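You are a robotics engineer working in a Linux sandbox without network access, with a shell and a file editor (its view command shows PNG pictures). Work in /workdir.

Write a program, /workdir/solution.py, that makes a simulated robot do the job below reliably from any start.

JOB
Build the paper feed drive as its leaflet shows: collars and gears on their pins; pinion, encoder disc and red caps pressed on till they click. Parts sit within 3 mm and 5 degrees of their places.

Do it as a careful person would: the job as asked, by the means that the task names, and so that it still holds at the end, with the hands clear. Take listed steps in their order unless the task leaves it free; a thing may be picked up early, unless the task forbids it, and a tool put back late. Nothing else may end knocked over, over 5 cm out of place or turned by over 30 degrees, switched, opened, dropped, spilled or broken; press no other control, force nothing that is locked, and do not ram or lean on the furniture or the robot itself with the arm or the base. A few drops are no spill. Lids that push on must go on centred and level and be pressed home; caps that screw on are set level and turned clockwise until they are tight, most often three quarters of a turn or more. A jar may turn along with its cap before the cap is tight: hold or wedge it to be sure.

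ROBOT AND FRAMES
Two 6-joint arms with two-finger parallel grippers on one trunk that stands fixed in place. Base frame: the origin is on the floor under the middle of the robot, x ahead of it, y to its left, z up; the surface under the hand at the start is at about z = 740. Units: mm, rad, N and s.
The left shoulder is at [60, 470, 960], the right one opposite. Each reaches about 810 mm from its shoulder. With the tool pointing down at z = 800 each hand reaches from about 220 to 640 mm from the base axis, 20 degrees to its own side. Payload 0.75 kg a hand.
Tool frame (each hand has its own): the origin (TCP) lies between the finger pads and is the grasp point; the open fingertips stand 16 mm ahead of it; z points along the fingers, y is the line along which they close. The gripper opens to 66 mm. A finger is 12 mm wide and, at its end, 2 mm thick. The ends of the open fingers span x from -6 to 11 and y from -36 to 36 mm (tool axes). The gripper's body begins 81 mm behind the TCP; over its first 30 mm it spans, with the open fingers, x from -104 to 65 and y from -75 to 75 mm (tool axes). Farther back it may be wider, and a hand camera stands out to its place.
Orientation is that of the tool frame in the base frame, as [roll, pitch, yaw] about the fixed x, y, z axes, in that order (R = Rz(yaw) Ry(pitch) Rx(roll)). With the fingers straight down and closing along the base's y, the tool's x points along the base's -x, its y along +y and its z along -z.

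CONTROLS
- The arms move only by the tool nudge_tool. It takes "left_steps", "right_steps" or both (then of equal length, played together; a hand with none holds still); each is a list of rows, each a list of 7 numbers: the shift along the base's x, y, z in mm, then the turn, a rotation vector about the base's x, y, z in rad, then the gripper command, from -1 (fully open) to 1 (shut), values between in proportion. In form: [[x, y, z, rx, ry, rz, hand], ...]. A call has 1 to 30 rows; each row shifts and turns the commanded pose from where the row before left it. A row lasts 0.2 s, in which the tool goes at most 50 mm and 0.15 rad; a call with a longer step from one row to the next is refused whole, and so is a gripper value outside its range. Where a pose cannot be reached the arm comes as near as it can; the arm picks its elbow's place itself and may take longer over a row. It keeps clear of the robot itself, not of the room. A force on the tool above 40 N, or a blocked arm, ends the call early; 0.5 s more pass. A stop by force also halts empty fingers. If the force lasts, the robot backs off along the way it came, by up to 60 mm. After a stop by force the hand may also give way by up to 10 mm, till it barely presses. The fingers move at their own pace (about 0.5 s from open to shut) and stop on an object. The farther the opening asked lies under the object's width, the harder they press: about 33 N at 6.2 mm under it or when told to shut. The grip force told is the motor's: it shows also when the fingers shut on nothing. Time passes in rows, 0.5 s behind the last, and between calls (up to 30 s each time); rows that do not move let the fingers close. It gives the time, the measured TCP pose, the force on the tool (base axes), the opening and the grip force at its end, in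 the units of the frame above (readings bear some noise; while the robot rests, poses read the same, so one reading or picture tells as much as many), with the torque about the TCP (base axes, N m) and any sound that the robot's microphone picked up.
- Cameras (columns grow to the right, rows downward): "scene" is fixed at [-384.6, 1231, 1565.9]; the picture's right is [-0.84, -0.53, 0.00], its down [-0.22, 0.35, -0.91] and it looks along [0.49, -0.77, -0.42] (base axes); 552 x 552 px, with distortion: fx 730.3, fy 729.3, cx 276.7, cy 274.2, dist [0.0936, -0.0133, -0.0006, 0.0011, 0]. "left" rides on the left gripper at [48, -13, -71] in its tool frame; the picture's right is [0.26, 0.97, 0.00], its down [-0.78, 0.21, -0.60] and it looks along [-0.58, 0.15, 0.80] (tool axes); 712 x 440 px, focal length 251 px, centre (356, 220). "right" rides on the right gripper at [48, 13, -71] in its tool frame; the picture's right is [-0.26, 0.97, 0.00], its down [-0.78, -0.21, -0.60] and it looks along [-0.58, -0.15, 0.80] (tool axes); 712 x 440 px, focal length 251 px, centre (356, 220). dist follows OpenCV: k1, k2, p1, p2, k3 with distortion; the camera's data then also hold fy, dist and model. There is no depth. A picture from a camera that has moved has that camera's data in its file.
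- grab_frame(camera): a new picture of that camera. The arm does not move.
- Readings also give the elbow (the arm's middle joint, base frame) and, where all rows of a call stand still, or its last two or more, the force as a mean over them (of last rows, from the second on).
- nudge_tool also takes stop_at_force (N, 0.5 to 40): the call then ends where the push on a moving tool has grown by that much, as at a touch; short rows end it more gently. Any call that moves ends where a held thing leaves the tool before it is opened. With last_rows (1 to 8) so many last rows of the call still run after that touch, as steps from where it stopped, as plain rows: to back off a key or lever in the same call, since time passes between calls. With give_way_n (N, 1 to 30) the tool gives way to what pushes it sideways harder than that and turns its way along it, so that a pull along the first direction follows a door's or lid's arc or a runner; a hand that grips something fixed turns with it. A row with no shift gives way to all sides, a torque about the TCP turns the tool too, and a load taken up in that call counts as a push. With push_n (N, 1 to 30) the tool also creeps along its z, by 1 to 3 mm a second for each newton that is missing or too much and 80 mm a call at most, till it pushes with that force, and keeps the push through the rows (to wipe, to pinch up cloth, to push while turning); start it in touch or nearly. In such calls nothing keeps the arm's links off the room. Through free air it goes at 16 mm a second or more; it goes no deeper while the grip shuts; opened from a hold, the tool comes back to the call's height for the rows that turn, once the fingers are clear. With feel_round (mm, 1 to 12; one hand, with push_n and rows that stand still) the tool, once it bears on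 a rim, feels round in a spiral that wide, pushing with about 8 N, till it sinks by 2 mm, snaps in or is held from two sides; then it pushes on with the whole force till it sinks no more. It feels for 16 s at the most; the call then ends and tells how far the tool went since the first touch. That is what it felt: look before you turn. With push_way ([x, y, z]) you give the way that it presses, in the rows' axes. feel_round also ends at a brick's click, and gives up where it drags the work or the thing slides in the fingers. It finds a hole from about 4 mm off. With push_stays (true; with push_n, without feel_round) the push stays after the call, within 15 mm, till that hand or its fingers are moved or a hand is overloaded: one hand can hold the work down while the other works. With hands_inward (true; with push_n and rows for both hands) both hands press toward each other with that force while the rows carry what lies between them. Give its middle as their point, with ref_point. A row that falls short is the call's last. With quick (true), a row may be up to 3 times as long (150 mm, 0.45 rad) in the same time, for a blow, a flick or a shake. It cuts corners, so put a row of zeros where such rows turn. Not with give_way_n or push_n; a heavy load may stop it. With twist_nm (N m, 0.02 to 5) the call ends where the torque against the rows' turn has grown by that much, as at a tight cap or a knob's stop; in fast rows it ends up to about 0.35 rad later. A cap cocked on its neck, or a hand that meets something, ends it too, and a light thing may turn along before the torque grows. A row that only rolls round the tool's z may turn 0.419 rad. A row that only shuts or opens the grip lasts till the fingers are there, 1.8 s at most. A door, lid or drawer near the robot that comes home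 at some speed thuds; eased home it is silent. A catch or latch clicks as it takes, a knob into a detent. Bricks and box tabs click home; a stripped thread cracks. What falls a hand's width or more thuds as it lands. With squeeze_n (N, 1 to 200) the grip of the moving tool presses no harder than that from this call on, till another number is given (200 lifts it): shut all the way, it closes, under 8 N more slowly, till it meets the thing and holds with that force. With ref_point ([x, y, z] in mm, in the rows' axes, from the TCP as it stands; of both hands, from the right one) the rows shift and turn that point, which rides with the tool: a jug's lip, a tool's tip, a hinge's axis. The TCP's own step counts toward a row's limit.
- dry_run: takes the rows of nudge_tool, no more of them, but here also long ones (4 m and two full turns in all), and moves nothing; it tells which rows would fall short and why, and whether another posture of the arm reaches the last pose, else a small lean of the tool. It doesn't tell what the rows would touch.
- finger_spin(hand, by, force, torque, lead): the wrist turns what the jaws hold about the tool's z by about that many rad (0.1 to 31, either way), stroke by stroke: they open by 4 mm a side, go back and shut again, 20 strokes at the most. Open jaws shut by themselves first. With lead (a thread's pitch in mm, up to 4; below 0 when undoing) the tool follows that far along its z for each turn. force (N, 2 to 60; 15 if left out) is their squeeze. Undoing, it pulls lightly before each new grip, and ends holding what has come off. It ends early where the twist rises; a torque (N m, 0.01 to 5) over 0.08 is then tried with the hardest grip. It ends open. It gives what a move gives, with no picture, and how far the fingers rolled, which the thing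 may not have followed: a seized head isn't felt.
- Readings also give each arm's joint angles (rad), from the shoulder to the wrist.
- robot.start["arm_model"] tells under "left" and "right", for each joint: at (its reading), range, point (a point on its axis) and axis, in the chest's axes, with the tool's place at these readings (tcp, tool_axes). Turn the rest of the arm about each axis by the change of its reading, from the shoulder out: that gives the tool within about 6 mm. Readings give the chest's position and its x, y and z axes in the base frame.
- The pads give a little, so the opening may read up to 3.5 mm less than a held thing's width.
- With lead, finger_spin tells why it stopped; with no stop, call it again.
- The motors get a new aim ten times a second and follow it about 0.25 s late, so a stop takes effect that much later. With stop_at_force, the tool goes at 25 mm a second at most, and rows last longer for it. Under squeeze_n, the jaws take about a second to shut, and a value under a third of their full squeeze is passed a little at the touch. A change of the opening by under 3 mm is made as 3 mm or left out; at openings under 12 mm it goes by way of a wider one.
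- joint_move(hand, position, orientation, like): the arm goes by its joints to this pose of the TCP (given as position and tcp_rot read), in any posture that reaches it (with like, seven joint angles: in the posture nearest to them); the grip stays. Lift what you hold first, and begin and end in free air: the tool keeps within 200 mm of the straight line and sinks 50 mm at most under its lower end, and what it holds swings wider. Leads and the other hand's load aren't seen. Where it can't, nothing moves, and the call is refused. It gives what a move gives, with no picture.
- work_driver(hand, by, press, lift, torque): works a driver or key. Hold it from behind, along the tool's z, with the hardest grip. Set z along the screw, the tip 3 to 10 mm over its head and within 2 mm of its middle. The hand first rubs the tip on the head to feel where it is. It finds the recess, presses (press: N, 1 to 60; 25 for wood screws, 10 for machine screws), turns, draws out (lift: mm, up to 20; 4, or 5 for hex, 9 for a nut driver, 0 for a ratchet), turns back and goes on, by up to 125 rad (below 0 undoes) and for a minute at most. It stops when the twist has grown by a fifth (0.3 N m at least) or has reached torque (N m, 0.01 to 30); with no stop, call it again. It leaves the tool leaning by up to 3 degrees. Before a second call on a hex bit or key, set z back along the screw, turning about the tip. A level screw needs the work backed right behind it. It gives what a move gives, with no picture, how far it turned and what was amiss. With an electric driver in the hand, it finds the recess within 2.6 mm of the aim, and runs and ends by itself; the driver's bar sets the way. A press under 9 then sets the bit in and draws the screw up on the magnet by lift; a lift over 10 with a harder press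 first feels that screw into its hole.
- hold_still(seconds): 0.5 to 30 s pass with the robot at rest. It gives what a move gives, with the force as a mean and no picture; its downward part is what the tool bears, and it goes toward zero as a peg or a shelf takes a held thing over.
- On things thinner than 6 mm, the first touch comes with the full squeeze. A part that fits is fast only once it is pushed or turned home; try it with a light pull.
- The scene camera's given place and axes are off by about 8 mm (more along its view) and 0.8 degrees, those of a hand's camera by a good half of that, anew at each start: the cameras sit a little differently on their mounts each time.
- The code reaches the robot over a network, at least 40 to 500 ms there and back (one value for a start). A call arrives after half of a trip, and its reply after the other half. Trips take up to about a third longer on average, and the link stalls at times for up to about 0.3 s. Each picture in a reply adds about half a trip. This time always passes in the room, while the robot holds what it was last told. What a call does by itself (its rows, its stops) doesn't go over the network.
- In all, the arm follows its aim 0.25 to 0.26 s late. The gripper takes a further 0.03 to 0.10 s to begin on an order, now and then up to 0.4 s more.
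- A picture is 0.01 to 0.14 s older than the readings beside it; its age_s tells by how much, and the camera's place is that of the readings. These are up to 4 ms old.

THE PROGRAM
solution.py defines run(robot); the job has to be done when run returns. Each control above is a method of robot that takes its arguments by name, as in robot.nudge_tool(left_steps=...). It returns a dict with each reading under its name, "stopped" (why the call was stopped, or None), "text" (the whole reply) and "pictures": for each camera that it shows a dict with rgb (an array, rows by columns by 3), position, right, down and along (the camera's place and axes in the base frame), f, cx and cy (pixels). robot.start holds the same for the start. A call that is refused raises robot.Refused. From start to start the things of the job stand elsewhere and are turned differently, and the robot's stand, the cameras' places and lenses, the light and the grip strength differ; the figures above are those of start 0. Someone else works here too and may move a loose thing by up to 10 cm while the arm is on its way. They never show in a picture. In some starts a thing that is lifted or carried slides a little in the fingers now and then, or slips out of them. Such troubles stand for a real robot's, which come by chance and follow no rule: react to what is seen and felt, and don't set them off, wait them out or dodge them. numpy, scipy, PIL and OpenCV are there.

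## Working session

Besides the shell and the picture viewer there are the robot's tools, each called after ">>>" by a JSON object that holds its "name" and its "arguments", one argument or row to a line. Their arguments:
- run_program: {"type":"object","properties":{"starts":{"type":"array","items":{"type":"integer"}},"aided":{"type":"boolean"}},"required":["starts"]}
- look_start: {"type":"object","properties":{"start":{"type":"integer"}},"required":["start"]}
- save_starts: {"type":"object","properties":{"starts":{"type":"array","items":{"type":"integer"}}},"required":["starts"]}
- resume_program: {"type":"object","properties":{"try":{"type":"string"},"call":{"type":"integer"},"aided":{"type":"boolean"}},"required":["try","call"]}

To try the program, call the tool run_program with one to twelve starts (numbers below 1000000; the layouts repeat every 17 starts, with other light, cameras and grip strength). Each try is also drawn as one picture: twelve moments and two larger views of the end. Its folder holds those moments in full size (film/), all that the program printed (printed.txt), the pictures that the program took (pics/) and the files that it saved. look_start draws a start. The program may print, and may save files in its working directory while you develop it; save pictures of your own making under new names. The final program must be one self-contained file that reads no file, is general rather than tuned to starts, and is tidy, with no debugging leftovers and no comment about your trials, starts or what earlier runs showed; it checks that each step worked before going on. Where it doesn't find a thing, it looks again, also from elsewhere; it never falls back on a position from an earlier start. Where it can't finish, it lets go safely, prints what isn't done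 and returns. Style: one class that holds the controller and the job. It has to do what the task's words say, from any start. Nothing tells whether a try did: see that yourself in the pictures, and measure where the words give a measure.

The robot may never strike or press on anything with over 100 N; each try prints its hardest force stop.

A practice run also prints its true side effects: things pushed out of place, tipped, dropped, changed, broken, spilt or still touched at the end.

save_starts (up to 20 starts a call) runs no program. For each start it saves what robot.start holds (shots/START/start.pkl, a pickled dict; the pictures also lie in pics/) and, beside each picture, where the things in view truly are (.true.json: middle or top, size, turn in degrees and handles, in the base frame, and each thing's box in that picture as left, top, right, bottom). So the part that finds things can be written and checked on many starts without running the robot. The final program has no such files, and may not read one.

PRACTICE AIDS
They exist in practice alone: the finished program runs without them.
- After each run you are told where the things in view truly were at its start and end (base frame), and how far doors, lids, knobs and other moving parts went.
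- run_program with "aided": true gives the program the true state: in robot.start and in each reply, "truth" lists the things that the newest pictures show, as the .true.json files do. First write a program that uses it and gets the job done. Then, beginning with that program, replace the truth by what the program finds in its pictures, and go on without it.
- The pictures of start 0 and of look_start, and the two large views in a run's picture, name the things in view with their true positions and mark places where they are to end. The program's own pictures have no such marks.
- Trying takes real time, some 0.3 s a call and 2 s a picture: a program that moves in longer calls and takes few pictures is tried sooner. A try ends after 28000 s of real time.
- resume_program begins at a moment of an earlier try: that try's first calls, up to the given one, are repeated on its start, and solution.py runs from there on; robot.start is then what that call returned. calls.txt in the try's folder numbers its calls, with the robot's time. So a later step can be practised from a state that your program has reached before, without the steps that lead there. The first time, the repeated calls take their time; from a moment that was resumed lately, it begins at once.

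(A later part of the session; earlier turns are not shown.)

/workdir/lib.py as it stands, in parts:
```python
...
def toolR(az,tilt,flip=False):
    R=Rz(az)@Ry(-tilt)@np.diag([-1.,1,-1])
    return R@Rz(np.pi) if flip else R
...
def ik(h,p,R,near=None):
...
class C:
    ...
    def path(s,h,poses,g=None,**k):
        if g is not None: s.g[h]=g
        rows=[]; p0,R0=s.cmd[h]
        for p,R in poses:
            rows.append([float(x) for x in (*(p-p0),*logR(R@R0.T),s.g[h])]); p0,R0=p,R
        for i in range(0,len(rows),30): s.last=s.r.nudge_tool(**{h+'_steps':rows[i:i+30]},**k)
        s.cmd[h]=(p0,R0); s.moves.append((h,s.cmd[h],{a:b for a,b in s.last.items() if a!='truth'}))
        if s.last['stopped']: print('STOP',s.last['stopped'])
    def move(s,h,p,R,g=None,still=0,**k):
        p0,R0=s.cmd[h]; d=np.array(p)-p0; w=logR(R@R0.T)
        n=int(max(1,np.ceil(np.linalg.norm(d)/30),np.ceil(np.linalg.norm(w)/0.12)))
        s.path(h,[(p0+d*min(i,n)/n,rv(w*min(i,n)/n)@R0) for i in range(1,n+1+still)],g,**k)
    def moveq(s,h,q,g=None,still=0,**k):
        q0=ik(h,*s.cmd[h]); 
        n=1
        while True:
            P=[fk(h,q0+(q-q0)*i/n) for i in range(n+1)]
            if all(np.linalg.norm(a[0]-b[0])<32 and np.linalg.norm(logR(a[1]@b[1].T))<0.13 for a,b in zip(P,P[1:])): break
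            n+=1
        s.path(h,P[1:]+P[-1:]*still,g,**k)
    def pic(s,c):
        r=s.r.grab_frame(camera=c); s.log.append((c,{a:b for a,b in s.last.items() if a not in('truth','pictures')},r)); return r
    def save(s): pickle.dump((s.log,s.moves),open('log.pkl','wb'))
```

```bash
cd /workdir && cat core.py dbg.py && cat tmp/plate.py && cat solution.py
```

```text
from types import SimpleNamespace as Record

import cv2
import numpy as np
from scipy.spatial.transform import Rotation

UP = np.array([0.0, 0.0, 1.0])
SIDE = {"left": 1, "right": -1}


# ---------------------------------------------------------------- geometry

def unit(v):
    return v / np.maximum(np.linalg.norm(v, axis=-1, keepdims=True), 1e-9)


def turn(vector):
    return Rotation.from_rotvec(vector).as_matrix()


def turn_vector(matrix):
    return Rotation.from_matrix(matrix).as_rotvec()


def frame(axes=None, origin=(0, 0, 0)):
    T = np.eye(4)
    if axes is not None:
        T[:3, :3] = axes
    T[:3, 3] = origin
    return T


def inv(T):
    return frame(T[:3, :3].T, -T[:3, :3].T @ T[:3, 3])


def carry(T, points):
    return np.asarray(points) @ T[:3, :3].T + T[:3, 3]


def shifted(step, pivot):
    """The motion that turns by step[3:] about the pivot and then shifts by step[:3]."""
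    R = turn(step[3:])
    return frame(R, pivot - R @ pivot + step[:3])


def step_of(T, pivot):
    return np.r_[carry(T, pivot) - pivot, turn_vector(T[:3, :3])]


# ---------------------------------------------------------------- outlines
# An outline is an array with one row for each sample: the point, the tangent, the way out of the
# body, and the change of colour that is expected on the way out (zeros: any change).

ANY, BRIGHTER, BLUER = (0, 0, 0), (1, 0, 0), (0, 1, 0)


def samples(points, tangents, outward, change):
    return np.hstack([np.broadcast_to(np.asarray(a, float), points.shape)
                      for a in (points, tangents, outward, change)])


def line(start, end, outward, count, change=ANY):
    start, end = np.asarray(start, float), np.asarray(end, float)
    along = (np.arange(count)[:, None] + 0.5) / count
    return samples(start + along * (end - start), unit(end - start), outward, change)


def circle(centre, radius, count, change=ANY):
    angle = np.arange(count) * 2 * np.pi / count
    out = np.c_[np.cos(angle), np.sin(angle), 0 * angle]
    return samples(np.asarray(centre) + radius * out, np.cross(UP, out), out, change)


def flanks(cylinder, eye, count, change=ANY):
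    """The two straight edges of an upright cylinder (x, y, radius, foot, top) as the eye sees it."""
    x, y, radius, foot, top = cylinder
    distance = np.hypot(eye[0] - x, eye[1] - y)
    spread = np.arccos(min(radius / max(distance, 1e-6), 1.0))
    edges = []
    for angle in np.arctan2(eye[1] - y, eye[0] - x) + np.array([-spread, spread]):
        out = np.array([np.cos(angle), np.sin(angle), 0.0])
        edges.append(line([x, y, foot] + radius * out, [x, y, top] + radius * out, out, count, change))
    return np.vstack(edges)


def hidden(points, eye, cylinders):
    """Which of the points lie behind upright cylinders (x, y, radius, foot, top)."""
    if not len(cylinders):
        return np.zeros(len(points), bool)
    x, y, radius, foot, top = np.asarray(cylinders, float).T
    ray = (eye - points)[:, None, :]
    dx, dy = points[:, :1] - x, points[:, 1:2] - y
    flat = ray[..., 0] ** 2 + ray[..., 1] ** 2 + 1e-9
    nearest = -(dx * ray[..., 0] + dy * ray[..., 1]) / flat
    inside = nearest ** 2 - (dx ** 2 + dy ** 2 - radius ** 2) / flat
    half = np.sqrt(np.maximum(inside, 0))
    rise = np.maximum(ray[..., 2], 1e-6)
    enter = np.maximum(np.maximum(nearest - half, (foot - points[:, 2:]) / rise), 0)
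    leave = np.minimum(nearest + half, (top - points[:, 2:]) / rise)
    return ((inside > 0) & (leave > enter + 1e-4)).any(axis=1)


# ---------------------------------------------------------------- pictures

def make_view(picture):
    rgb = picture["rgb"].astype(np.float32)
    return Record(rgb=rgb, soft=cv2.GaussianBlur(rgb, (0, 0), 0.6), f=picture["f"],
                  centre=np.array([picture["cx"], picture["cy"]]) - 0.5,
                  free=np.ones(rgb.shape[:2], np.uint8), pose=None)


def pixels(view, points):
    """Where points, given in the camera's frame, fall in the picture."""
    return view.f * points[..., :2] / np.maximum(points[..., 2:], 1.0) + view.centre


def read(image, uv):
    uv = np.asarray(uv, np.float32)
    flat = uv.reshape(-1, uv.shape[-2], 2)
    values = cv2.remap(image, flat[..., 0], flat[..., 1], cv2.INTER_LINEAR, borderMode=cv2.BORDER_REPLICATE)
    return values.reshape(uv.shape[:-1] + image.shape[2:])


def in_sight(view, uv, border=3):
    size = np.array(view.free.shape[::-1])
    cell = np.clip(np.rint(uv).astype(int), 0, size - 1)
    return ((uv > border) & (uv < size - 1 - border)).all(axis=-1) & (view.free[cell[..., 1], cell[..., 0]] > 0)


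def tone(rgb):
    """Brightness, blueness and greenness, on scales that do not depend on the exposure."""
    r, g, b = np.moveaxis(np.log(rgb + 12.0), -1, 0)
    return np.stack([(r + g + b) / 3, b - r, g - (r + b) / 2], axis=-1)


def edge_profiles(view, outline, pose, pivot, reach):
    """Scans the picture across each sample of an outline that has this pose in the camera's frame."""
    points = carry(pose, outline[:, :3])
    uv = pixels(view, points)
    tangent = pixels(view, points + 0.1 * outline[:, 3:6] @ pose[:3, :3].T) - uv
    keep = in_sight(view, uv) & (points[:, 2] > 20) & (np.linalg.norm(tangent, axis=1) * points[:, 2] > 2.5)
    if keep.sum() < 4:
        return None
    outline, points, uv, tangent = outline[keep], points[keep], uv[keep], unit(tangent[keep])
    normal = tangent[:, ::-1] * [1, -1]
    out = pixels(view, points + 0.1 * outline[:, 6:9] @ pose[:3, :3].T) - uv
    normal *= np.where((out * normal).sum(axis=1) < 0, -1, 1)[:, None]
    slope = np.c_[normal, -(normal * points[:, :2]).sum(axis=1) / points[:, 2]] * view.f / points[:, 2:]
    slope = slope @ pose[:3, :3]
    offsets = np.arange(-reach - 1.5, reach + 1.51, 0.5)
    scan = uv[:, None] + offsets[:, None] * normal[:, None]
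    colour = sum(read(view.soft, scan + k * tangent[:, None]) for k in (-1.2, 0, 1.2)) / 3
    steepness = np.linalg.norm(colour[:, 4:-2] - colour[:, 2:-4], axis=2)
    shade = tone(colour)
    change = (shade[:, 6:] - shade[:, :-6]) * [1, 1.5, 1.5]
    wanted = outline[:, None, 9:12]
    contrast = np.where(wanted.any(axis=2), np.maximum((change * wanted).sum(axis=2), 0),
                        np.linalg.norm(change, axis=2))
    strength = contrast ** 2 / (contrast ** 2 + 0.15 ** 2) * in_sight(view, scan[:, 3:-3], 0)
    return Record(offsets=offsets[3:-3], steepness=steepness, strength=strength, uv=uv, normal=normal,
                  index=np.flatnonzero(keep), slope=np.c_[slope, np.cross(outline[:, :3] - pivot, slope)])


def nearest_edges(scan, reach):
    """The offset in pixels and the weight of the likeliest edge on each scan line."""
    s, rows = scan.steepness, np.arange(len(scan.uv))
    peak = (s[:, 1:-1] >= s[:, :-2]) & (s[:, 1:-1] > s[:, 2:])
    merit = peak * scan.strength[:, 1:-1] * np.sqrt(s[:, 1:-1]) * np.exp(-(scan.offsets[1:-1] / reach) ** 2)
    best = merit.argmax(axis=1) + 1
    before, at, after = s[rows, best - 1], s[rows, best], s[rows, best + 1]
    fraction = np.clip((after - before) / np.maximum(2 * (2 * at - before - after), 1e-6), -0.5, 0.5)
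    return scan.offsets[best] + 0.5 * fraction, scan.strength[rows, best] * (merit.max(axis=1) > 0)


def search_step(scan, spread, random):
    """The step, within the given spread, that lays most samples on edges; by sampling ever closer."""
    mean, root = np.zeros(6), np.diag(spread)
    rows = np.arange(len(scan.uv))
    for blur in (6.0, 4.0, 3.0, 2.0, 1.5, 1.0):
        strength = cv2.GaussianBlur(scan.strength.astype(np.float32), (0, 1), blur)
        steps = mean + random.standard_normal((1500, 6)) @ root.T
        cell = np.rint((steps @ scan.slope.T - scan.offsets[0]) * 2).astype(int)
        score = strength[rows, np.clip(cell, 0, len(scan.offsets) - 1)].mean(axis=1)
        score -= 0.002 * ((steps / spread) ** 2).sum(axis=1)
        best = steps[np.argsort(-score)[:40]]
        mean = best[:10].mean(axis=0)
        root = np.linalg.cholesky(np.cov(best.T) * 1.3 + np.diag((0.03 * spread) ** 2))
    return best[0]


def align(view, shape, pose, pivot, spread, search=0, start=None, noise=1.0):
    """Fits a rigid shape to the picture's edges.

    shape(eye) gives its outline; pose is where it is expected in the camera's frame, and spread
    how far it may be shifted and turned from there, in its own axes and about the pivot.
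    """
    spread, pivot = np.maximum(np.asarray(spread, float), 1e-5), np.asarray(pivot, float)
    fit = Record(pose=pose if start is None else start, support=0.0, count=0, information=np.zeros((6, 6)))
    if search:
        scan = edge_profiles(view, shape(inv(fit.pose)[:3, 3]), fit.pose, pivot, search)
        if scan is not None:
            fit.pose = fit.pose @ shifted(search_step(scan, spread, np.random.default_rng(0)), pivot)
    for reach in (4.0, 3.0, 2.0, 2.0):
        scan = edge_profiles(view, shape(inv(fit.pose)[:3, 3]), fit.pose, pivot, reach + 1)
        if scan is None:
            return Record(pose=pose, support=0.0, count=0, information=np.zeros((6, 6)))
        offset, strength = nearest_edges(scan, reach)
        moved, step = step_of(inv(pose) @ fit.pose, pivot), np.zeros(6)
        for scale in np.linspace(reach, reach / 4, 5):
            weight = strength / (1 + ((offset - scan.slope @ step) / scale) ** 2) ** 2 / noise ** 2
            fit.information = scan.slope.T @ (weight[:, None] * scan.slope)
            step = np.linalg.solve(fit.information + np.diag(spread ** -2.0),
                                   scan.slope.T @ (weight * offset) - moved / spread ** 2)
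        fit.pose = fit.pose @ shifted(step, pivot)
        fit.agree = strength * (np.abs(offset - scan.slope @ step) < 1.0)
        fit.support, fit.count, fit.scan, fit.offset = float(fit.agree.mean()), len(offset), scan, offset
    return fit


# ---------------------------------------------------------------- the hand

def camera_mount(hand):
    """The nominal place of a hand's camera in its tool frame."""
    side = SIDE[hand]
    along = unit(np.array([-0.5765, 0.1525 * side, 0.8027]))
    right = np.array([0.2563 * side, 0.9666, 0.0])
    right = unit(right - along * (right @ along))
    return frame(np.c_[right, np.cross(along, right), along], [48, -13 * side, -71.5])


def finger_outline(opening):
    edges = []
    for side in (-1, 1):
        mirror, half = np.array([1, side, 1]), np.array([0, opening / 2, 0])
        for start, end, out, count in (((9.0, 0, 12.9), (1.0, 0, 12.9), (0, -1, 0), 10),
                                       ((-0.5, 0.2, 10.8), (-20.2, 5.65, -43.7), (0, -1, 0), 26),
                                       ((10.1, 3.4, 11.2), (17.3, 17.6, -23.0), (1, 0, 0.3), 21)):
            edges.append(line((start + half) * mirror, (end + half) * mirror, out * mirror, count, BRIGHTER))
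    return np.vstack(edges)


FINGER_HULLS = (
    [(9.8, 0, 13), (0.2, 0, 13), (9.8, 2.7, 13), (0.2, 2.7, 13), (20.5, 24, -38), (24.6, 3.5, -45.5),
     (-26, 7.3, -60), (-20, 26, -40)],
    [(20.5, 24, -38), (25, 3.5, -45.5), (24, 25, -44), (27, 3.5, -51), (27, 25, -51), (26, 3.5, -58),
     (26, 25, -58), (-26, 7.3, -60), (-26, 26, -60), (5, 7.3, -76), (5, 26, -76)])


def mask_fingers(view, mount, opening, margin=3):
    for side in (-1, 1):
        for hull in FINGER_HULLS:
            corners = (np.array(hull) + [0, opening / 2, 0]) * [1, side, 1]
            uv = cv2.convexHull(np.rint(pixels(view, carry(inv(mount), corners))).astype(np.int32))
            cv2.fillConvexPoly(view.free, uv, 0)
            cv2.polylines(view.free, [uv], True, 0, 2 * margin)
import cv2,numpy as np,pickle
from core import *
np.set_printoptions(precision=2,suppress=True,linewidth=170)
def canvas(view,sc=2,gamma=0.7):
    im=(255*(view.rgb[:,:,::-1]/255)**gamma).astype(np.uint8)
    im=im.copy(); im[view.free==0]=(im[view.free==0]*0.6+[40,0,40]).astype(np.uint8)
    return cv2.resize(im,None,fx=sc,fy=sc,interpolation=cv2.INTER_CUBIC)
def dots(im,uv,col,sc=2,r=1):
    for p in uv:
        if np.all(np.abs(p)<3000): cv2.circle(im,tuple(np.rint(((p+0.5)*sc-0.5)*8).astype(int)),int(r*8),col,-1,cv2.LINE_AA,3)
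def show_fit(im,fit,sc=2):
    if fit.count:
        dots(im,fit.scan.uv[fit.agree>0.3],(0,255,0),sc); dots(im,fit.scan.uv[fit.agree<=0.3],(0,0,255),sc)
def grid(ims,cols,out):
    H=max(i.shape[0] for i in ims);W=max(i.shape[1] for i in ims)
    ims=[cv2.copyMakeBorder(i,0,H-i.shape[0],0,W-i.shape[1],0) for i in ims]
    while len(ims)%cols: ims.append(ims[0]*0)
    cv2.imwrite(out,np.vstack([np.hstack(ims[i:i+cols]) for i in range(0,len(ims),cols)]))
def nominal(s):
    al=unit(np.array([-0.5765,0.1525*s,0.8027])); r=np.array([0.2563*s,0.9666,0]); r=unit(r-al*(r@al))
    return frame(np.array([r,np.cross(al,r),al]).T,[48,-13.*s,-71.5])
def given(P): return frame(np.array([P['right'],P['down'],P['along']]).T,P['position'])
import sys; sys.path.insert(0,'/workdir')
from dbg import *
from lib import pose as rpose
names=['hx','hy','disc_r','pin_r','mx0','mx1','my0','my1','mz','rimz']+[f'{a}{i}' for i in range(7) for a in 'xyh']
g=np.array([54,124,10,2.5,-162,77,-316,294,-10,-7]+[v for p in [(-8.4,84.4,44),(4.6,49.2,35),(-13.2,18,26),(-0.7,-10.4,26),(-12.4,-33.7,26),(1.2,-59,35),(-10.5,-92.8,44)] for v in p],float)
def shape(g,eye):
    hx,hy=g[:2]; o=[]
    for s in (-1,1):
        o+=[line([s*hx,-hy+20,0],[s*hx,hy-20,0],[s,0,0],70,BLUER),line([-hx+18,s*hy,0],[hx-18,s*hy,0],[0,s,0],30,BLUER)]
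    P=g[10:].reshape(7,3)
    o.append(circle([P[3,0],P[3,1],0],g[2],30,BRIGHTER))
    for x,y,h in P:
        o+=[flanks((x,y,g[3],1,h-1.5),eye,10),circle([x,y,h-0.7],g[3],14),circle([x,y,0],g[3],14)]
    x0,x1,y0,y1,z,rz=g[4:10]
    o+=[line([x0,y0,z],[x0,y1,z],[1,0,0],100,BLUER),line([x1,y0,z],[x1,y1,z],[-1,0,0],100,BLUER),line([x0,y0,z],[x1,y0,z],[0,1,0],50,BLUER),line([x0,y1,z],[x1,y1,z],[0,-1,0],50,BLUER)]
    return np.vstack(o)
def vis(g,eye):
    o=shape(g,eye); P=g[10:].reshape(7,3)
    ok=~hidden(o[:,:3],eye,[(x,y,g[3]-0.15,0,h-0.8) for x,y,h in P])
    top=(o[:,2]>10)&(np.abs(o[:,5])<0.1); toward=(unit(eye-o[:,:3])*o[:,6:9]).sum(1)
    ok&=~(top&(toward>0.25))
    edge=(o[:,2]==0)&(o[:,10]>0); ok&=~(edge&(toward>0.0))
    mat=o[:,2]<-1; ok&=~(mat&(toward<0.02))
    return ok
def load():
    V=[]
    for run,org in (('003_start0',(525,-20,756)),('004_start0',(525,-20,756)),('005_start1',(525,30,756))):
        L=pickle.load(open(f'runs/{run}/log.pkl','rb')); L=L[0] if run[2]!='3' else L
        if run[2]=='4': L=L[:4]+L[6:20:5]
        if run[2]=='5': L=L[6:15]+L[21:]
        d=pickle.load(open(f'shots/{run[-1]}/start.pkl','rb')); M={}
        for h in SIDE:
            N=camera_mount(h); M[h]=inv(align(make_view(d['pictures'][h]),lambda e:finger_outline(66),inv(N),N[:3,3],[4,4,4,.005,.005,.005],search=45).pose)
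        for c,last,r in L:
            if c=='scene': continue
            v=make_view(r['pictures'][c]); mask_fingers(v,M[c],last[c+'_grip_width'])
            p,R=rpose(last,c); v.tool=frame(R,p-org); v.pose=v.prior=inv(v.tool@M[c]); v.name=run[:3]+c; v.M=M[c]; V.append(v)
    return V
if __name__=='__main__':
    V=load(); ims=[]; K=[]
    for i,v in enumerate(V):
        f=align(v,lambda e:shape(g,e)[vis(g,e)],v.prior,v.tool[:3,3],[8,8,8,.03,.03,.03],search=40); v.pose=f.pose
        d=step_of(inv(f.pose)@v.prior,v.tool[:3,3]); print(i,v.name,f.count,round(f.support,2),d[:3],np.degrees(d[3:]))
        if f.support>0.45 and f.count>150: K.append(v)
    n=len(g); S=np.array([8,8,8,.03,.03,.03])
    for it,reach in enumerate((6,5,4,3,3,2,2,2,1.5,1.5)):
        H=np.zeros((n+6*len(K),)*2); b=np.zeros(len(H)); E=[]
        for c,v in enumerate(K):
            eye=inv(v.pose)[:3,3]; ok=vis(g,eye); ix=np.r_[0:n,n+6*c:n+6*c+6]
            sc=edge_profiles(v,shape(g,eye)[ok],v.pose,v.tool[:3,3],np.ceil(reach)+1); off,st=nearest_edges(sc,reach)
            Jg=np.array([((pixels(v,carry(v.pose,shape(g+0.01*e,eye)[ok][sc.index,:3]))-sc.uv)*sc.normal).sum(1)/0.01 for e in np.eye(n)]).T
            J=np.c_[Jg,sc.slope]; W=st/(1+(off/(reach/2.5))**2)**2*4
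            H[np.ix_(ix,ix)]+=J.T@(W[:,None]*J); b[ix]+=J.T@(W*off); E+=list(off[st>0.5])
            k=ix[n:]; H[k,k]+=S**-2; v.fit=Record(count=1,scan=sc,agree=st*(np.abs(off)<1))
        H[range(n),range(n)]+=0.5; H[8,8]+=0
        a=np.zeros(len(H)); a[6]=-1;a[7]=1; H+=1e4*np.outer(a,a)
        x=np.linalg.solve(H,b); g=g+x[:n]
        for c,v in enumerate(K): v.pose=v.pose@shifted(x[n+6*c:n+6*c+6],v.tool[:3,3])
    print(len(K),np.median(np.abs(E)),g[:10],'\n',g[10:].reshape(7,3)); P=g[10:].reshape(7,3); print(np.linalg.norm(np.diff(P[:,:2],axis=0),axis=1))
    for v in K[1::max(1,len(K)//6)][:6]:
        im=canvas(v,1); show_fit(im,v.fit,1); ims.append(im)
    grid(ims,2,'tmp/a.png'); pickle.dump((g,K),open('tmp/plate.pkl','wb'))
import sys; sys.path.insert(0,'/workdir')
from lib import *
def run(robot):
    c=C(robot); h='left'; f=open('out.txt','w')
    def st(tag):
        p,R=pose(c.last,h)
        print(f"{tag:7s}",(q6(c.last,h)*1000-q0*1000).round().astype(int),(p-p0).round(1),c.last[h+'_force'],file=f,flush=True)
    c.move('right',[330,-300,1000],toolR(0,0))
    p0=np.array([500,60,850.]); R0=toolR(-0.4,0.5,True); q0=ik(h,p0,R0)
    c.moveq(h,q0,still=2); st('arrive')
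    for i in range(6):
        c.path(h,[(p0,Rz(0.0005*(-1)**i)@R0)]); st('rot')
    for i in range(6):
        c.path(h,[(p0,R0)],g=(-1)**i*0.5); st('grip')
    for i in range(6):
        c.path(h,[(p0+[0,0,8],R0),(p0+[0,0,8],R0),(p0,R0)]); st('updown')
    for i in range(6):
        q=q0.copy(); q[4]+=0.02
        c.path(h,[fk(h,q),fk(h,q),(p0,R0)]); st('q5')
    for i in range(10):
        q=q0.copy(); q[4]+=0.004*i
        c.path(h,[fk(h,q)]); st('q5+%d'%(4*i))
    for i in range(10):
        q=q0.copy(); q[4]+=0.004*(9-i)
        c.path(h,[fk(h,q)]*3); st('q5s+%d'%(4*(9-i)))
```

View /workdir/start0/pics/000_scene.png

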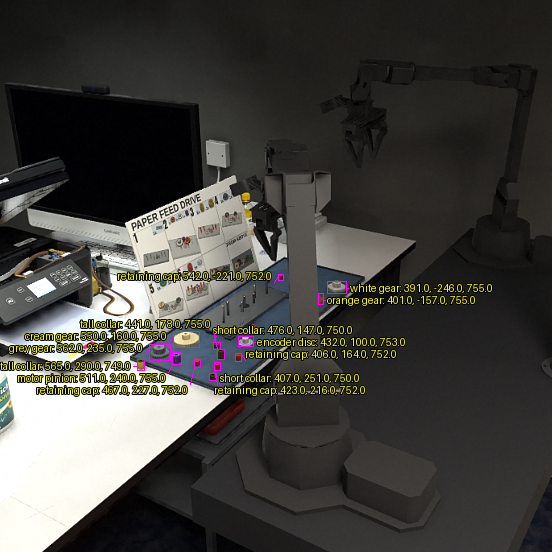

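View /workdir/start0/pics/000_left.png

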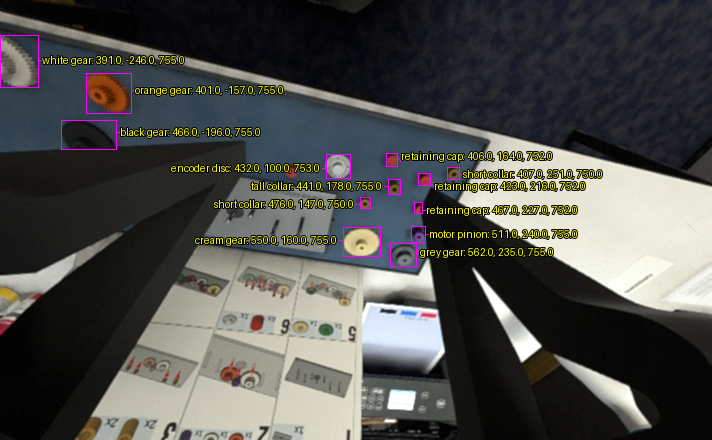

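```bash
cd /workdir && ls runs/* && ls runs/005_start1/pics | head -80; cat shots/0/pics/000_left.true.json | head -c 2500
```

```text
runs/002_start1:
pics

runs/003_start0:
calls.txt
film
film.png
log.pkl
pics
printed.txt
solution.py

runs/004_start0:
calls.txt
film
film.png
log.pkl
pics
printed.txt
solution.py

runs/005_start1:
calls.txt
film
film.png
log.pkl
pics
printed.txt
solution.py

runs/006_start1:
calls.txt
film
film.png
log.pkl
pics
printed.txt
solution.py

runs/007_start1:
calls.txt
film
film.png
out.txt
pics
printed.txt
solution.py
000_left.json
000_left.png
000_right.json
000_right.png
000_scene.json
000_scene.png
006_left.json
006_left.png
008_left.json
008_left.png
011_left.json
011_left.png
013_left.json
013_left.png
015_left.json
015_left.png
018_left.json
018_left.png
022_right.json
022_right.png
023_scene.json
023_scene.png
025_right.json
025_right.png
029_left.json
029_left.png
031_left.json
031_left.png
034_left.json
034_left.png
036_left.json
036_left.png
038_left.json
038_left.png
045_left.json
045_left.png
052_left.json
052_left.png
059_left.json
059_left.png
066_left.json
066_left.png
073_left.json
073_left.png
080_left.json
080_left.png
087_left.json
087_left.png
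092_right.json
092_right.png
095_right.json
095_right.png
098_right.json
098_right.png
100_right.json
100_right.png
102_right.json
102_right.png
105_right.json
105_right.png
107_right.json
107_right.png
109_right.json
109_right.png
112_right.json
112_right.png
114_right.json
114_right.png
116_right.json
116_right.png
118_right.json
118_right.png
121_right.json
121_right.png
{"time_s": 0.0, "things": [{"name": "white gear", "centre": [391.0, -246.0, 755.0], "size": [43.0, 43.0, 18.0], "yaw": 90.0, "tilt": 0, "foot_top_z": [746.0, 764.0], "box": [0, 35, 38, 87]}, {"name": "black gear", "centre": [466.0, -196.0, 755.0], "size": [51.0, 51.0, 18.0], "yaw": 8.0, "tilt": 0, "foot_top_z": [746.0, 764.0], "box": [61, 120, 116, 149]}, {"name": "short collar", "centre": [476.0, 147.0, 750.0], "size": [14.0, 13.0, 9.0], "yaw": 32.0, "tilt": 0, "foot_top_z": [746.0, 755.0], "box": [360, 197, 370, 208]}, {"name": "cream gear", "centre": [550.0, 160.0, 755.0], "size": [55.0, 55.0, 18.0], "yaw": -90.0, "tilt": 0, "foot_top_z": [746.0, 764.0], "box": [343, 227, 380, 256]}, {"name": "tall collar", "centre": [565.0, 290.0, 749.0], "size": [14.0, 13.0, 18.0], "yaw": -122.0, "tilt": 0, "foot_top_z": [740.0, 758.0]}, {"name": "orange gear", "centre": [401.0, -157.0, 755.0], "size": [35.0, 35.0, 18.0], "yaw": -95.0, "tilt": 0, "foot_top_z": [746.0, 764.0], "box": [86, 73, 131, 113]}, {"name": "grey gear", "centre": [562.0, 235.0, 755.0], "size": [39.0, 39.0, 18.0], "yaw": -90.0, "tilt": 0, "foot_top_z": [746.0, 764.0], "box": [390, 243, 416, 266]}, {"name": "short collar", "centre": [407.0, 251.0, 750.0], "size": [14.0, 13.0, 9.0], "yaw": -25.0, "tilt": 0, "foot_top_z": [746.0, 755.0], "box": [447, 167, 459, 179]}, {"name": "green gear", "centre": [534.0, -292.0, 755.0], "size": [47.0, 47.0, 18.0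], "yaw": -18.0, "tilt": 0, "foot_top_z": [746.0, 764.0]}, {"name": "tall collar", "centre": [441.0, 178.0, 755.0], "size": [14.0, 13.0, 18.0], "yaw": -19.0, "tilt": 0, "foot_top_z": [746.0, 764.0], "box": [388, 179, 400, 194]}, {"name": "motor pinion", "centre": [511.0, 240.0, 755.0], "size": [15.0, 15.0, 18.0], "yaw": 9.0, "tilt": 0, "foot_top_z": [746.0, 764.0], "box": [411, 226, 425, 242]}, {"name": "encoder disc", "centre": [432.0, 100.0, 753.0], "size": [32.0, 30.0, 14.0], "yaw": -83.0, "tilt": 0, "foot_top_z": [746.0, 760.0], "box": [326, 154, 350, 178]}, {"name": "retaining cap", "centre": [542.0, -221.0, 752.0], "size": [13.0, 13.0, 12.0], "yaw": 164.0, "tilt": 0, "foot_top_z": [746.0, 758.0]}, {"name": "retaining cap", "centre": [423.0, 216.0, 752.0], "size": [13.0, 13.0, 12.0], "yaw": -16.0, "tilt": 0, "foot_top_z": [746.0, 758.0], "box": [418, 173, 430, 185]}, {"name": "retaining cap", "centre": [467.0, 227.0, 752.0], "size": [13.0, 13.0, 12.0], "yaw": -155.0, "tilt": 0, "foot_top_z": [746.0, 758.0], "box": [414, 202, 422, 213]}, {"name": "retai
```

```bash
cd /workdir && cat tmp/m.py; python3 tmp/m.py tmp/a.png 2 1 runs/005_start1/pics/{029,036,052}_left.png runs/005_start1/pics/{095,105,114}_right.png
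```

```text
import sys,cv2,numpy as np
# usage: m.py out cols scale files...   (file may have :x0,y0,x1,y1 crop, :r to rotate)
out,cols,sc=sys.argv[1],int(sys.argv[2]),float(sys.argv[3])
ims=[]
for f in sys.argv[4:]:
    p=f.split(':'); im=cv2.imread(p[0])
    for o in p[1:]:
        if o=='r': im=im[::-1,::-1]
        elif o[0]=='g': im=(255*(im/255.)**float(o[1:])).astype(np.uint8)
        else:
            x0,y0,x1,y1=map(int,o.split(',')); im=im[y0:y1,x0:x1]
    im=cv2.resize(np.ascontiguousarray(im),None,fx=sc,fy=sc,interpolation=cv2.INTER_CUBIC if sc>=1 else cv2.INTER_AREA)
    cv2.putText(im,p[0].split('/')[-1][:-4],(3,14),0,0.5,(0,255,255),1)
    ims.append(im)
H=max(i.shape[0] for i in ims);W=max(i.shape[1] for i in ims)
ims=[cv2.copyMakeBorder(i,0,H-i.shape[0],0,W-i.shape[1],0) for i in ims]
while len(ims)%cols: ims.append(ims[0]*0)
cv2.imwrite(out,np.vstack([np.hstack(ims[i:i+cols]) for i in range(0,len(ims),cols)]))
```

View /workdir/tmp/a.png

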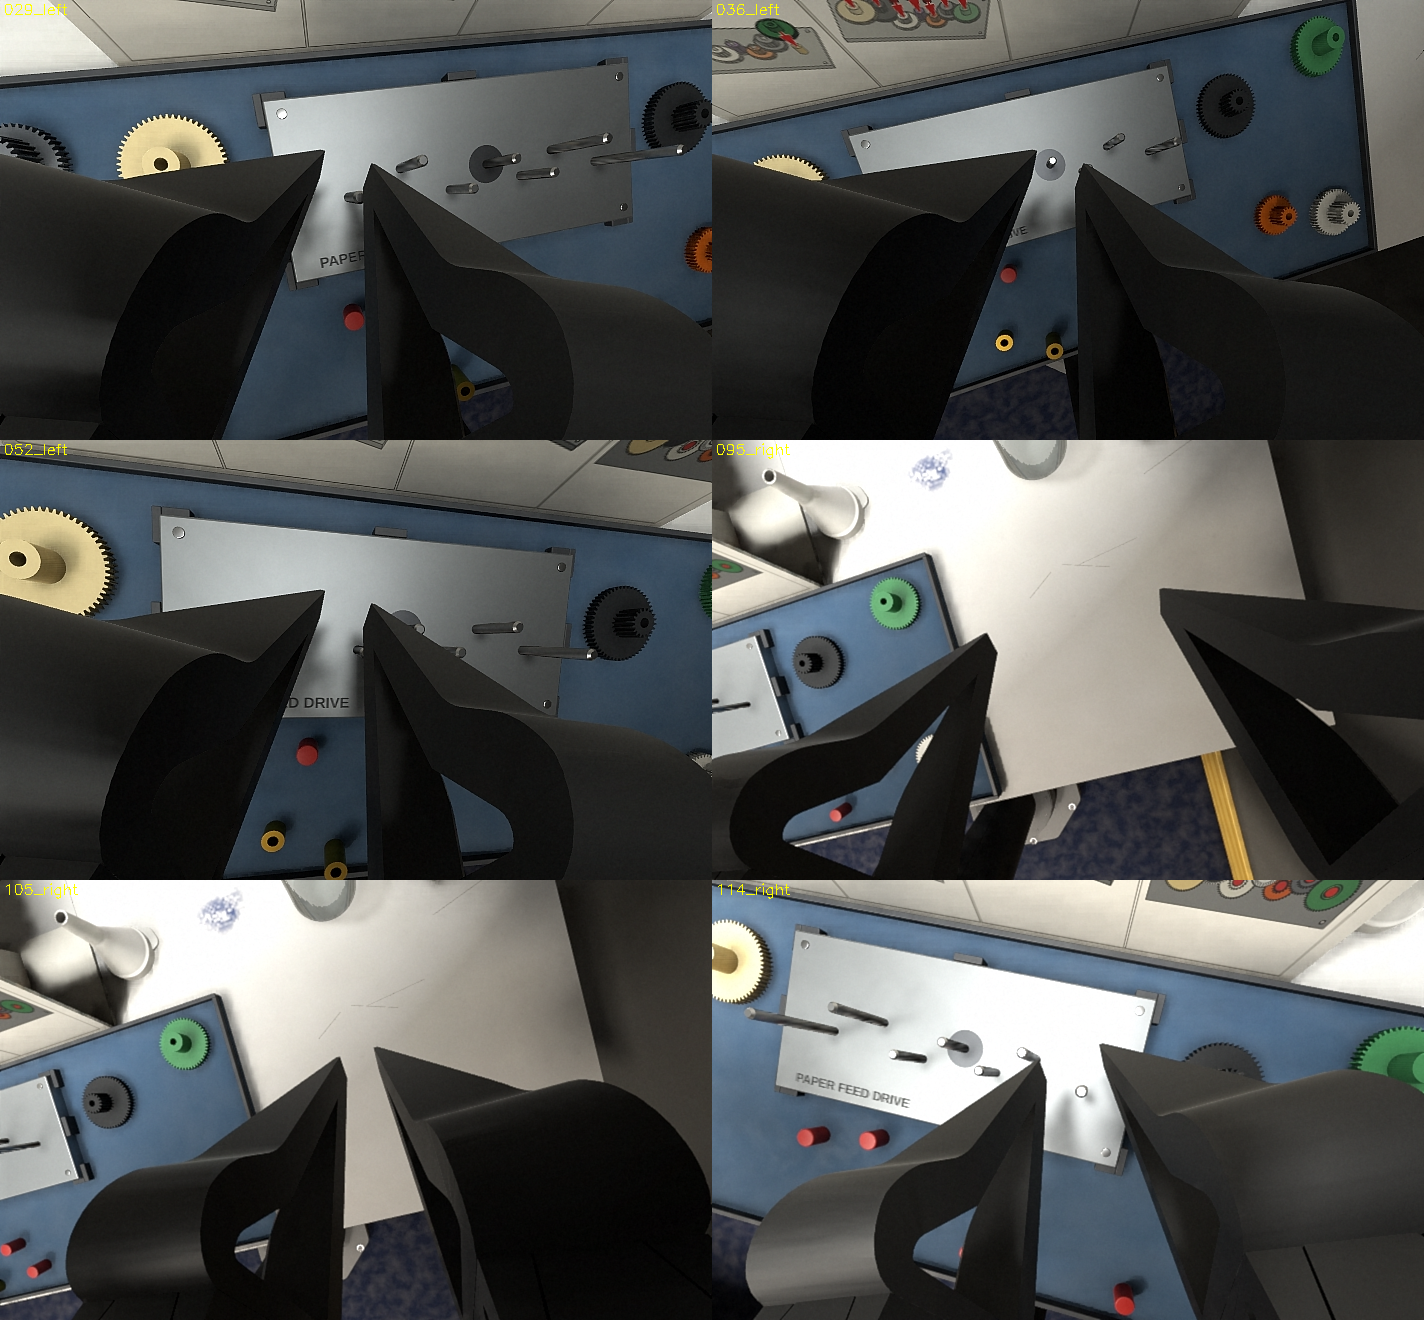

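```bash
cd /workdir && cat > solution.py <<'EOF'
import sys; sys.path.insert(0,'/workdir')
from lib import *
def run(robot):
    c=C(robot)
    c.move('right',[330,-300,1000],toolR(0,0))
    def look(h,x,y,z,az,tilt,ahead=25):
        R=toolR(az,tilt,True); p=np.array([x,y,z])-ahead*np.array([np.cos(az),np.sin(az),0])
        q=ik(h,p,R)
        if q is None: print('far',x,y); return
        c.moveq(h,q,still=2); c.pic(h)
    h='left'
    c.moveq(h,ik(h,[450,150,900],toolR(-0.4,0.5,True)))
    for x,y in ((432,100),(476,147),(441,178),(550,160),(562,235),(511,240),(423,216)):
        rad=np.arctan2(y-470,x-60)
        look(h,x,y,815,rad+0.3,0.3)
        look(h,x,y,815,rad+0.5,0.3,60)
    c.moveq(h,ik(h,[400,350,950],toolR(0,0.3,True)))
    h='right'
    c.moveq(h,ik(h,[430,-200,900],toolR(0.3,0.5,True)))
    for x,y in ((401,-157),(391,-246),(466,-196),(534,-292)):
        rad=np.arctan2(y+470,x-60)
        look(h,x,y,815,rad-0.3,0.3)
        look(h,x,y,815,rad-0.5,0.3,60)
    c.save()
EOF
```

```text
(no output)
```

>>> {"name": "run_program", "arguments": {
  "starts": [0]
}}

```text
start 0: the program ran to its end; ended at 61 s after 48 calls; force stops 0; side effects: none; picture: runs/008_start0/film.png
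truly, at the start (base frame, mm): white gear middle [391.0, -246.0, 755.0], turned 90.0 degrees; black gear middle [466.0, -196.0, 755.0], turned 8.0 degrees; short collar middle [476.0, 147.0, 750.0], turned 32.0 degrees; cream gear middle [550.0, 160.0, 755.0], turned -90.0 degrees; tall collar middle [565.0, 290.0, 749.0], turned -122.0 degrees; orange gear middle [401.0, -157.0, 755.0], turned -95.0 degrees; grey gear middle [562.0, 235.0, 755.0], turned -90.0 degrees; short collar middle [407.0, 251.0, 750.0], turned -25.0 degrees; green gear middle [534.0, -292.0, 755.0], turned -18.0 degrees; tall collar middle [441.0, 178.0, 755.0], turned -19.0 degrees; motor pinion middle [511.0, 240.0, 755.0], turned 9.0 degrees; encoder disc middle [432.0, 100.0, 753.0], turned -83.0 degrees; retaining cap middle [542.0, -221.0, 752.0], turned 164.0 degrees; retaining cap middle [423.0, 216.0, 752.0], turned -16.0 degrees; retaining cap middle [467.0, 227.0, 752.0], turned -155.0 degrees; retaining cap middle [406.0, 164.0, 752.0], turned 38.0 degrees
truly, at the end (base frame, mm): white gear middle [391.0, -246.0, 755.0], turned 90.0 degrees; black gear middle [466.0, -196.0, 755.0], turned 8.0 degrees; short collar middle [476.0, 147.0, 750.0], turned 32.0 degrees; cream gear middle [503.0, 187.0, 755.0], turned -95.0 degrees; tall collar middle [565.0, 290.0, 749.0], turned -122.0 degrees; orange gear middle [401.0, -157.0, 755.0], turned -95.0 degrees; grey gear middle [562.0, 235.0, 755.0], turned -90.0 degrees; short collar middle [407.0, 251.0, 750.0], turned -25.0 degrees; green gear middle [534.0, -292.0, 755.0], turned -18.0 degrees; tall collar middle [441.0, 178.0, 755.0], turned -18.0 degrees; motor pinion middle [511.0, 240.0, 755.0], turned 10.0 degrees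; encoder disc middle [432.0, 100.0, 753.0], turned -83.0 degrees; retaining cap middle [542.0, -221.0, 752.0], turned 164.0 degrees; retaining cap middle [423.0, 216.0, 752.0], turned -16.0 degrees; retaining cap middle [467.0, 227.0, 752.0], turned -155.0 degrees; retaining cap middle [406.0, 164.0, 752.0], turned 39.0 degrees
```

```bash
cd /workdir && cat runs/008_start0/printed.txt; ls runs/008_start0/pics/*.png | tr '\n' ' '; python3 tmp/m.py tmp/a.png 3 0.9 $(ls runs/008_start0/pics/*_left.png | tail -n +2 | head -12)
```

```text
runs/008_start0/pics/000_left.png runs/008_start0/pics/000_right.png runs/008_start0/pics/000_scene.png runs/008_start0/pics/005_left.png runs/008_start0/pics/007_left.png runs/008_start0/pics/010_left.png runs/008_start0/pics/012_left.png runs/008_start0/pics/014_left.png runs/008_start0/pics/017_left.png runs/008_start0/pics/019_left.png runs/008_start0/pics/021_left.png runs/008_start0/pics/024_left.png runs/008_start0/pics/026_left.png runs/008_start0/pics/028_left.png runs/008_start0/pics/031_left.png runs/008_start0/pics/033_left.png runs/008_start0/pics/035_left.png runs/008_start0/pics/041_right.png runs/008_start0/pics/043_right.png runs/008_start0/pics/046_right.png runs/008_start0/pics/048_right.png runs/008_start0/pics/050_right.png runs/008_start0/pics/053_right.png runs/008_start0/pics/055_right.png runs/008_start0/pics/057_right.png 
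```

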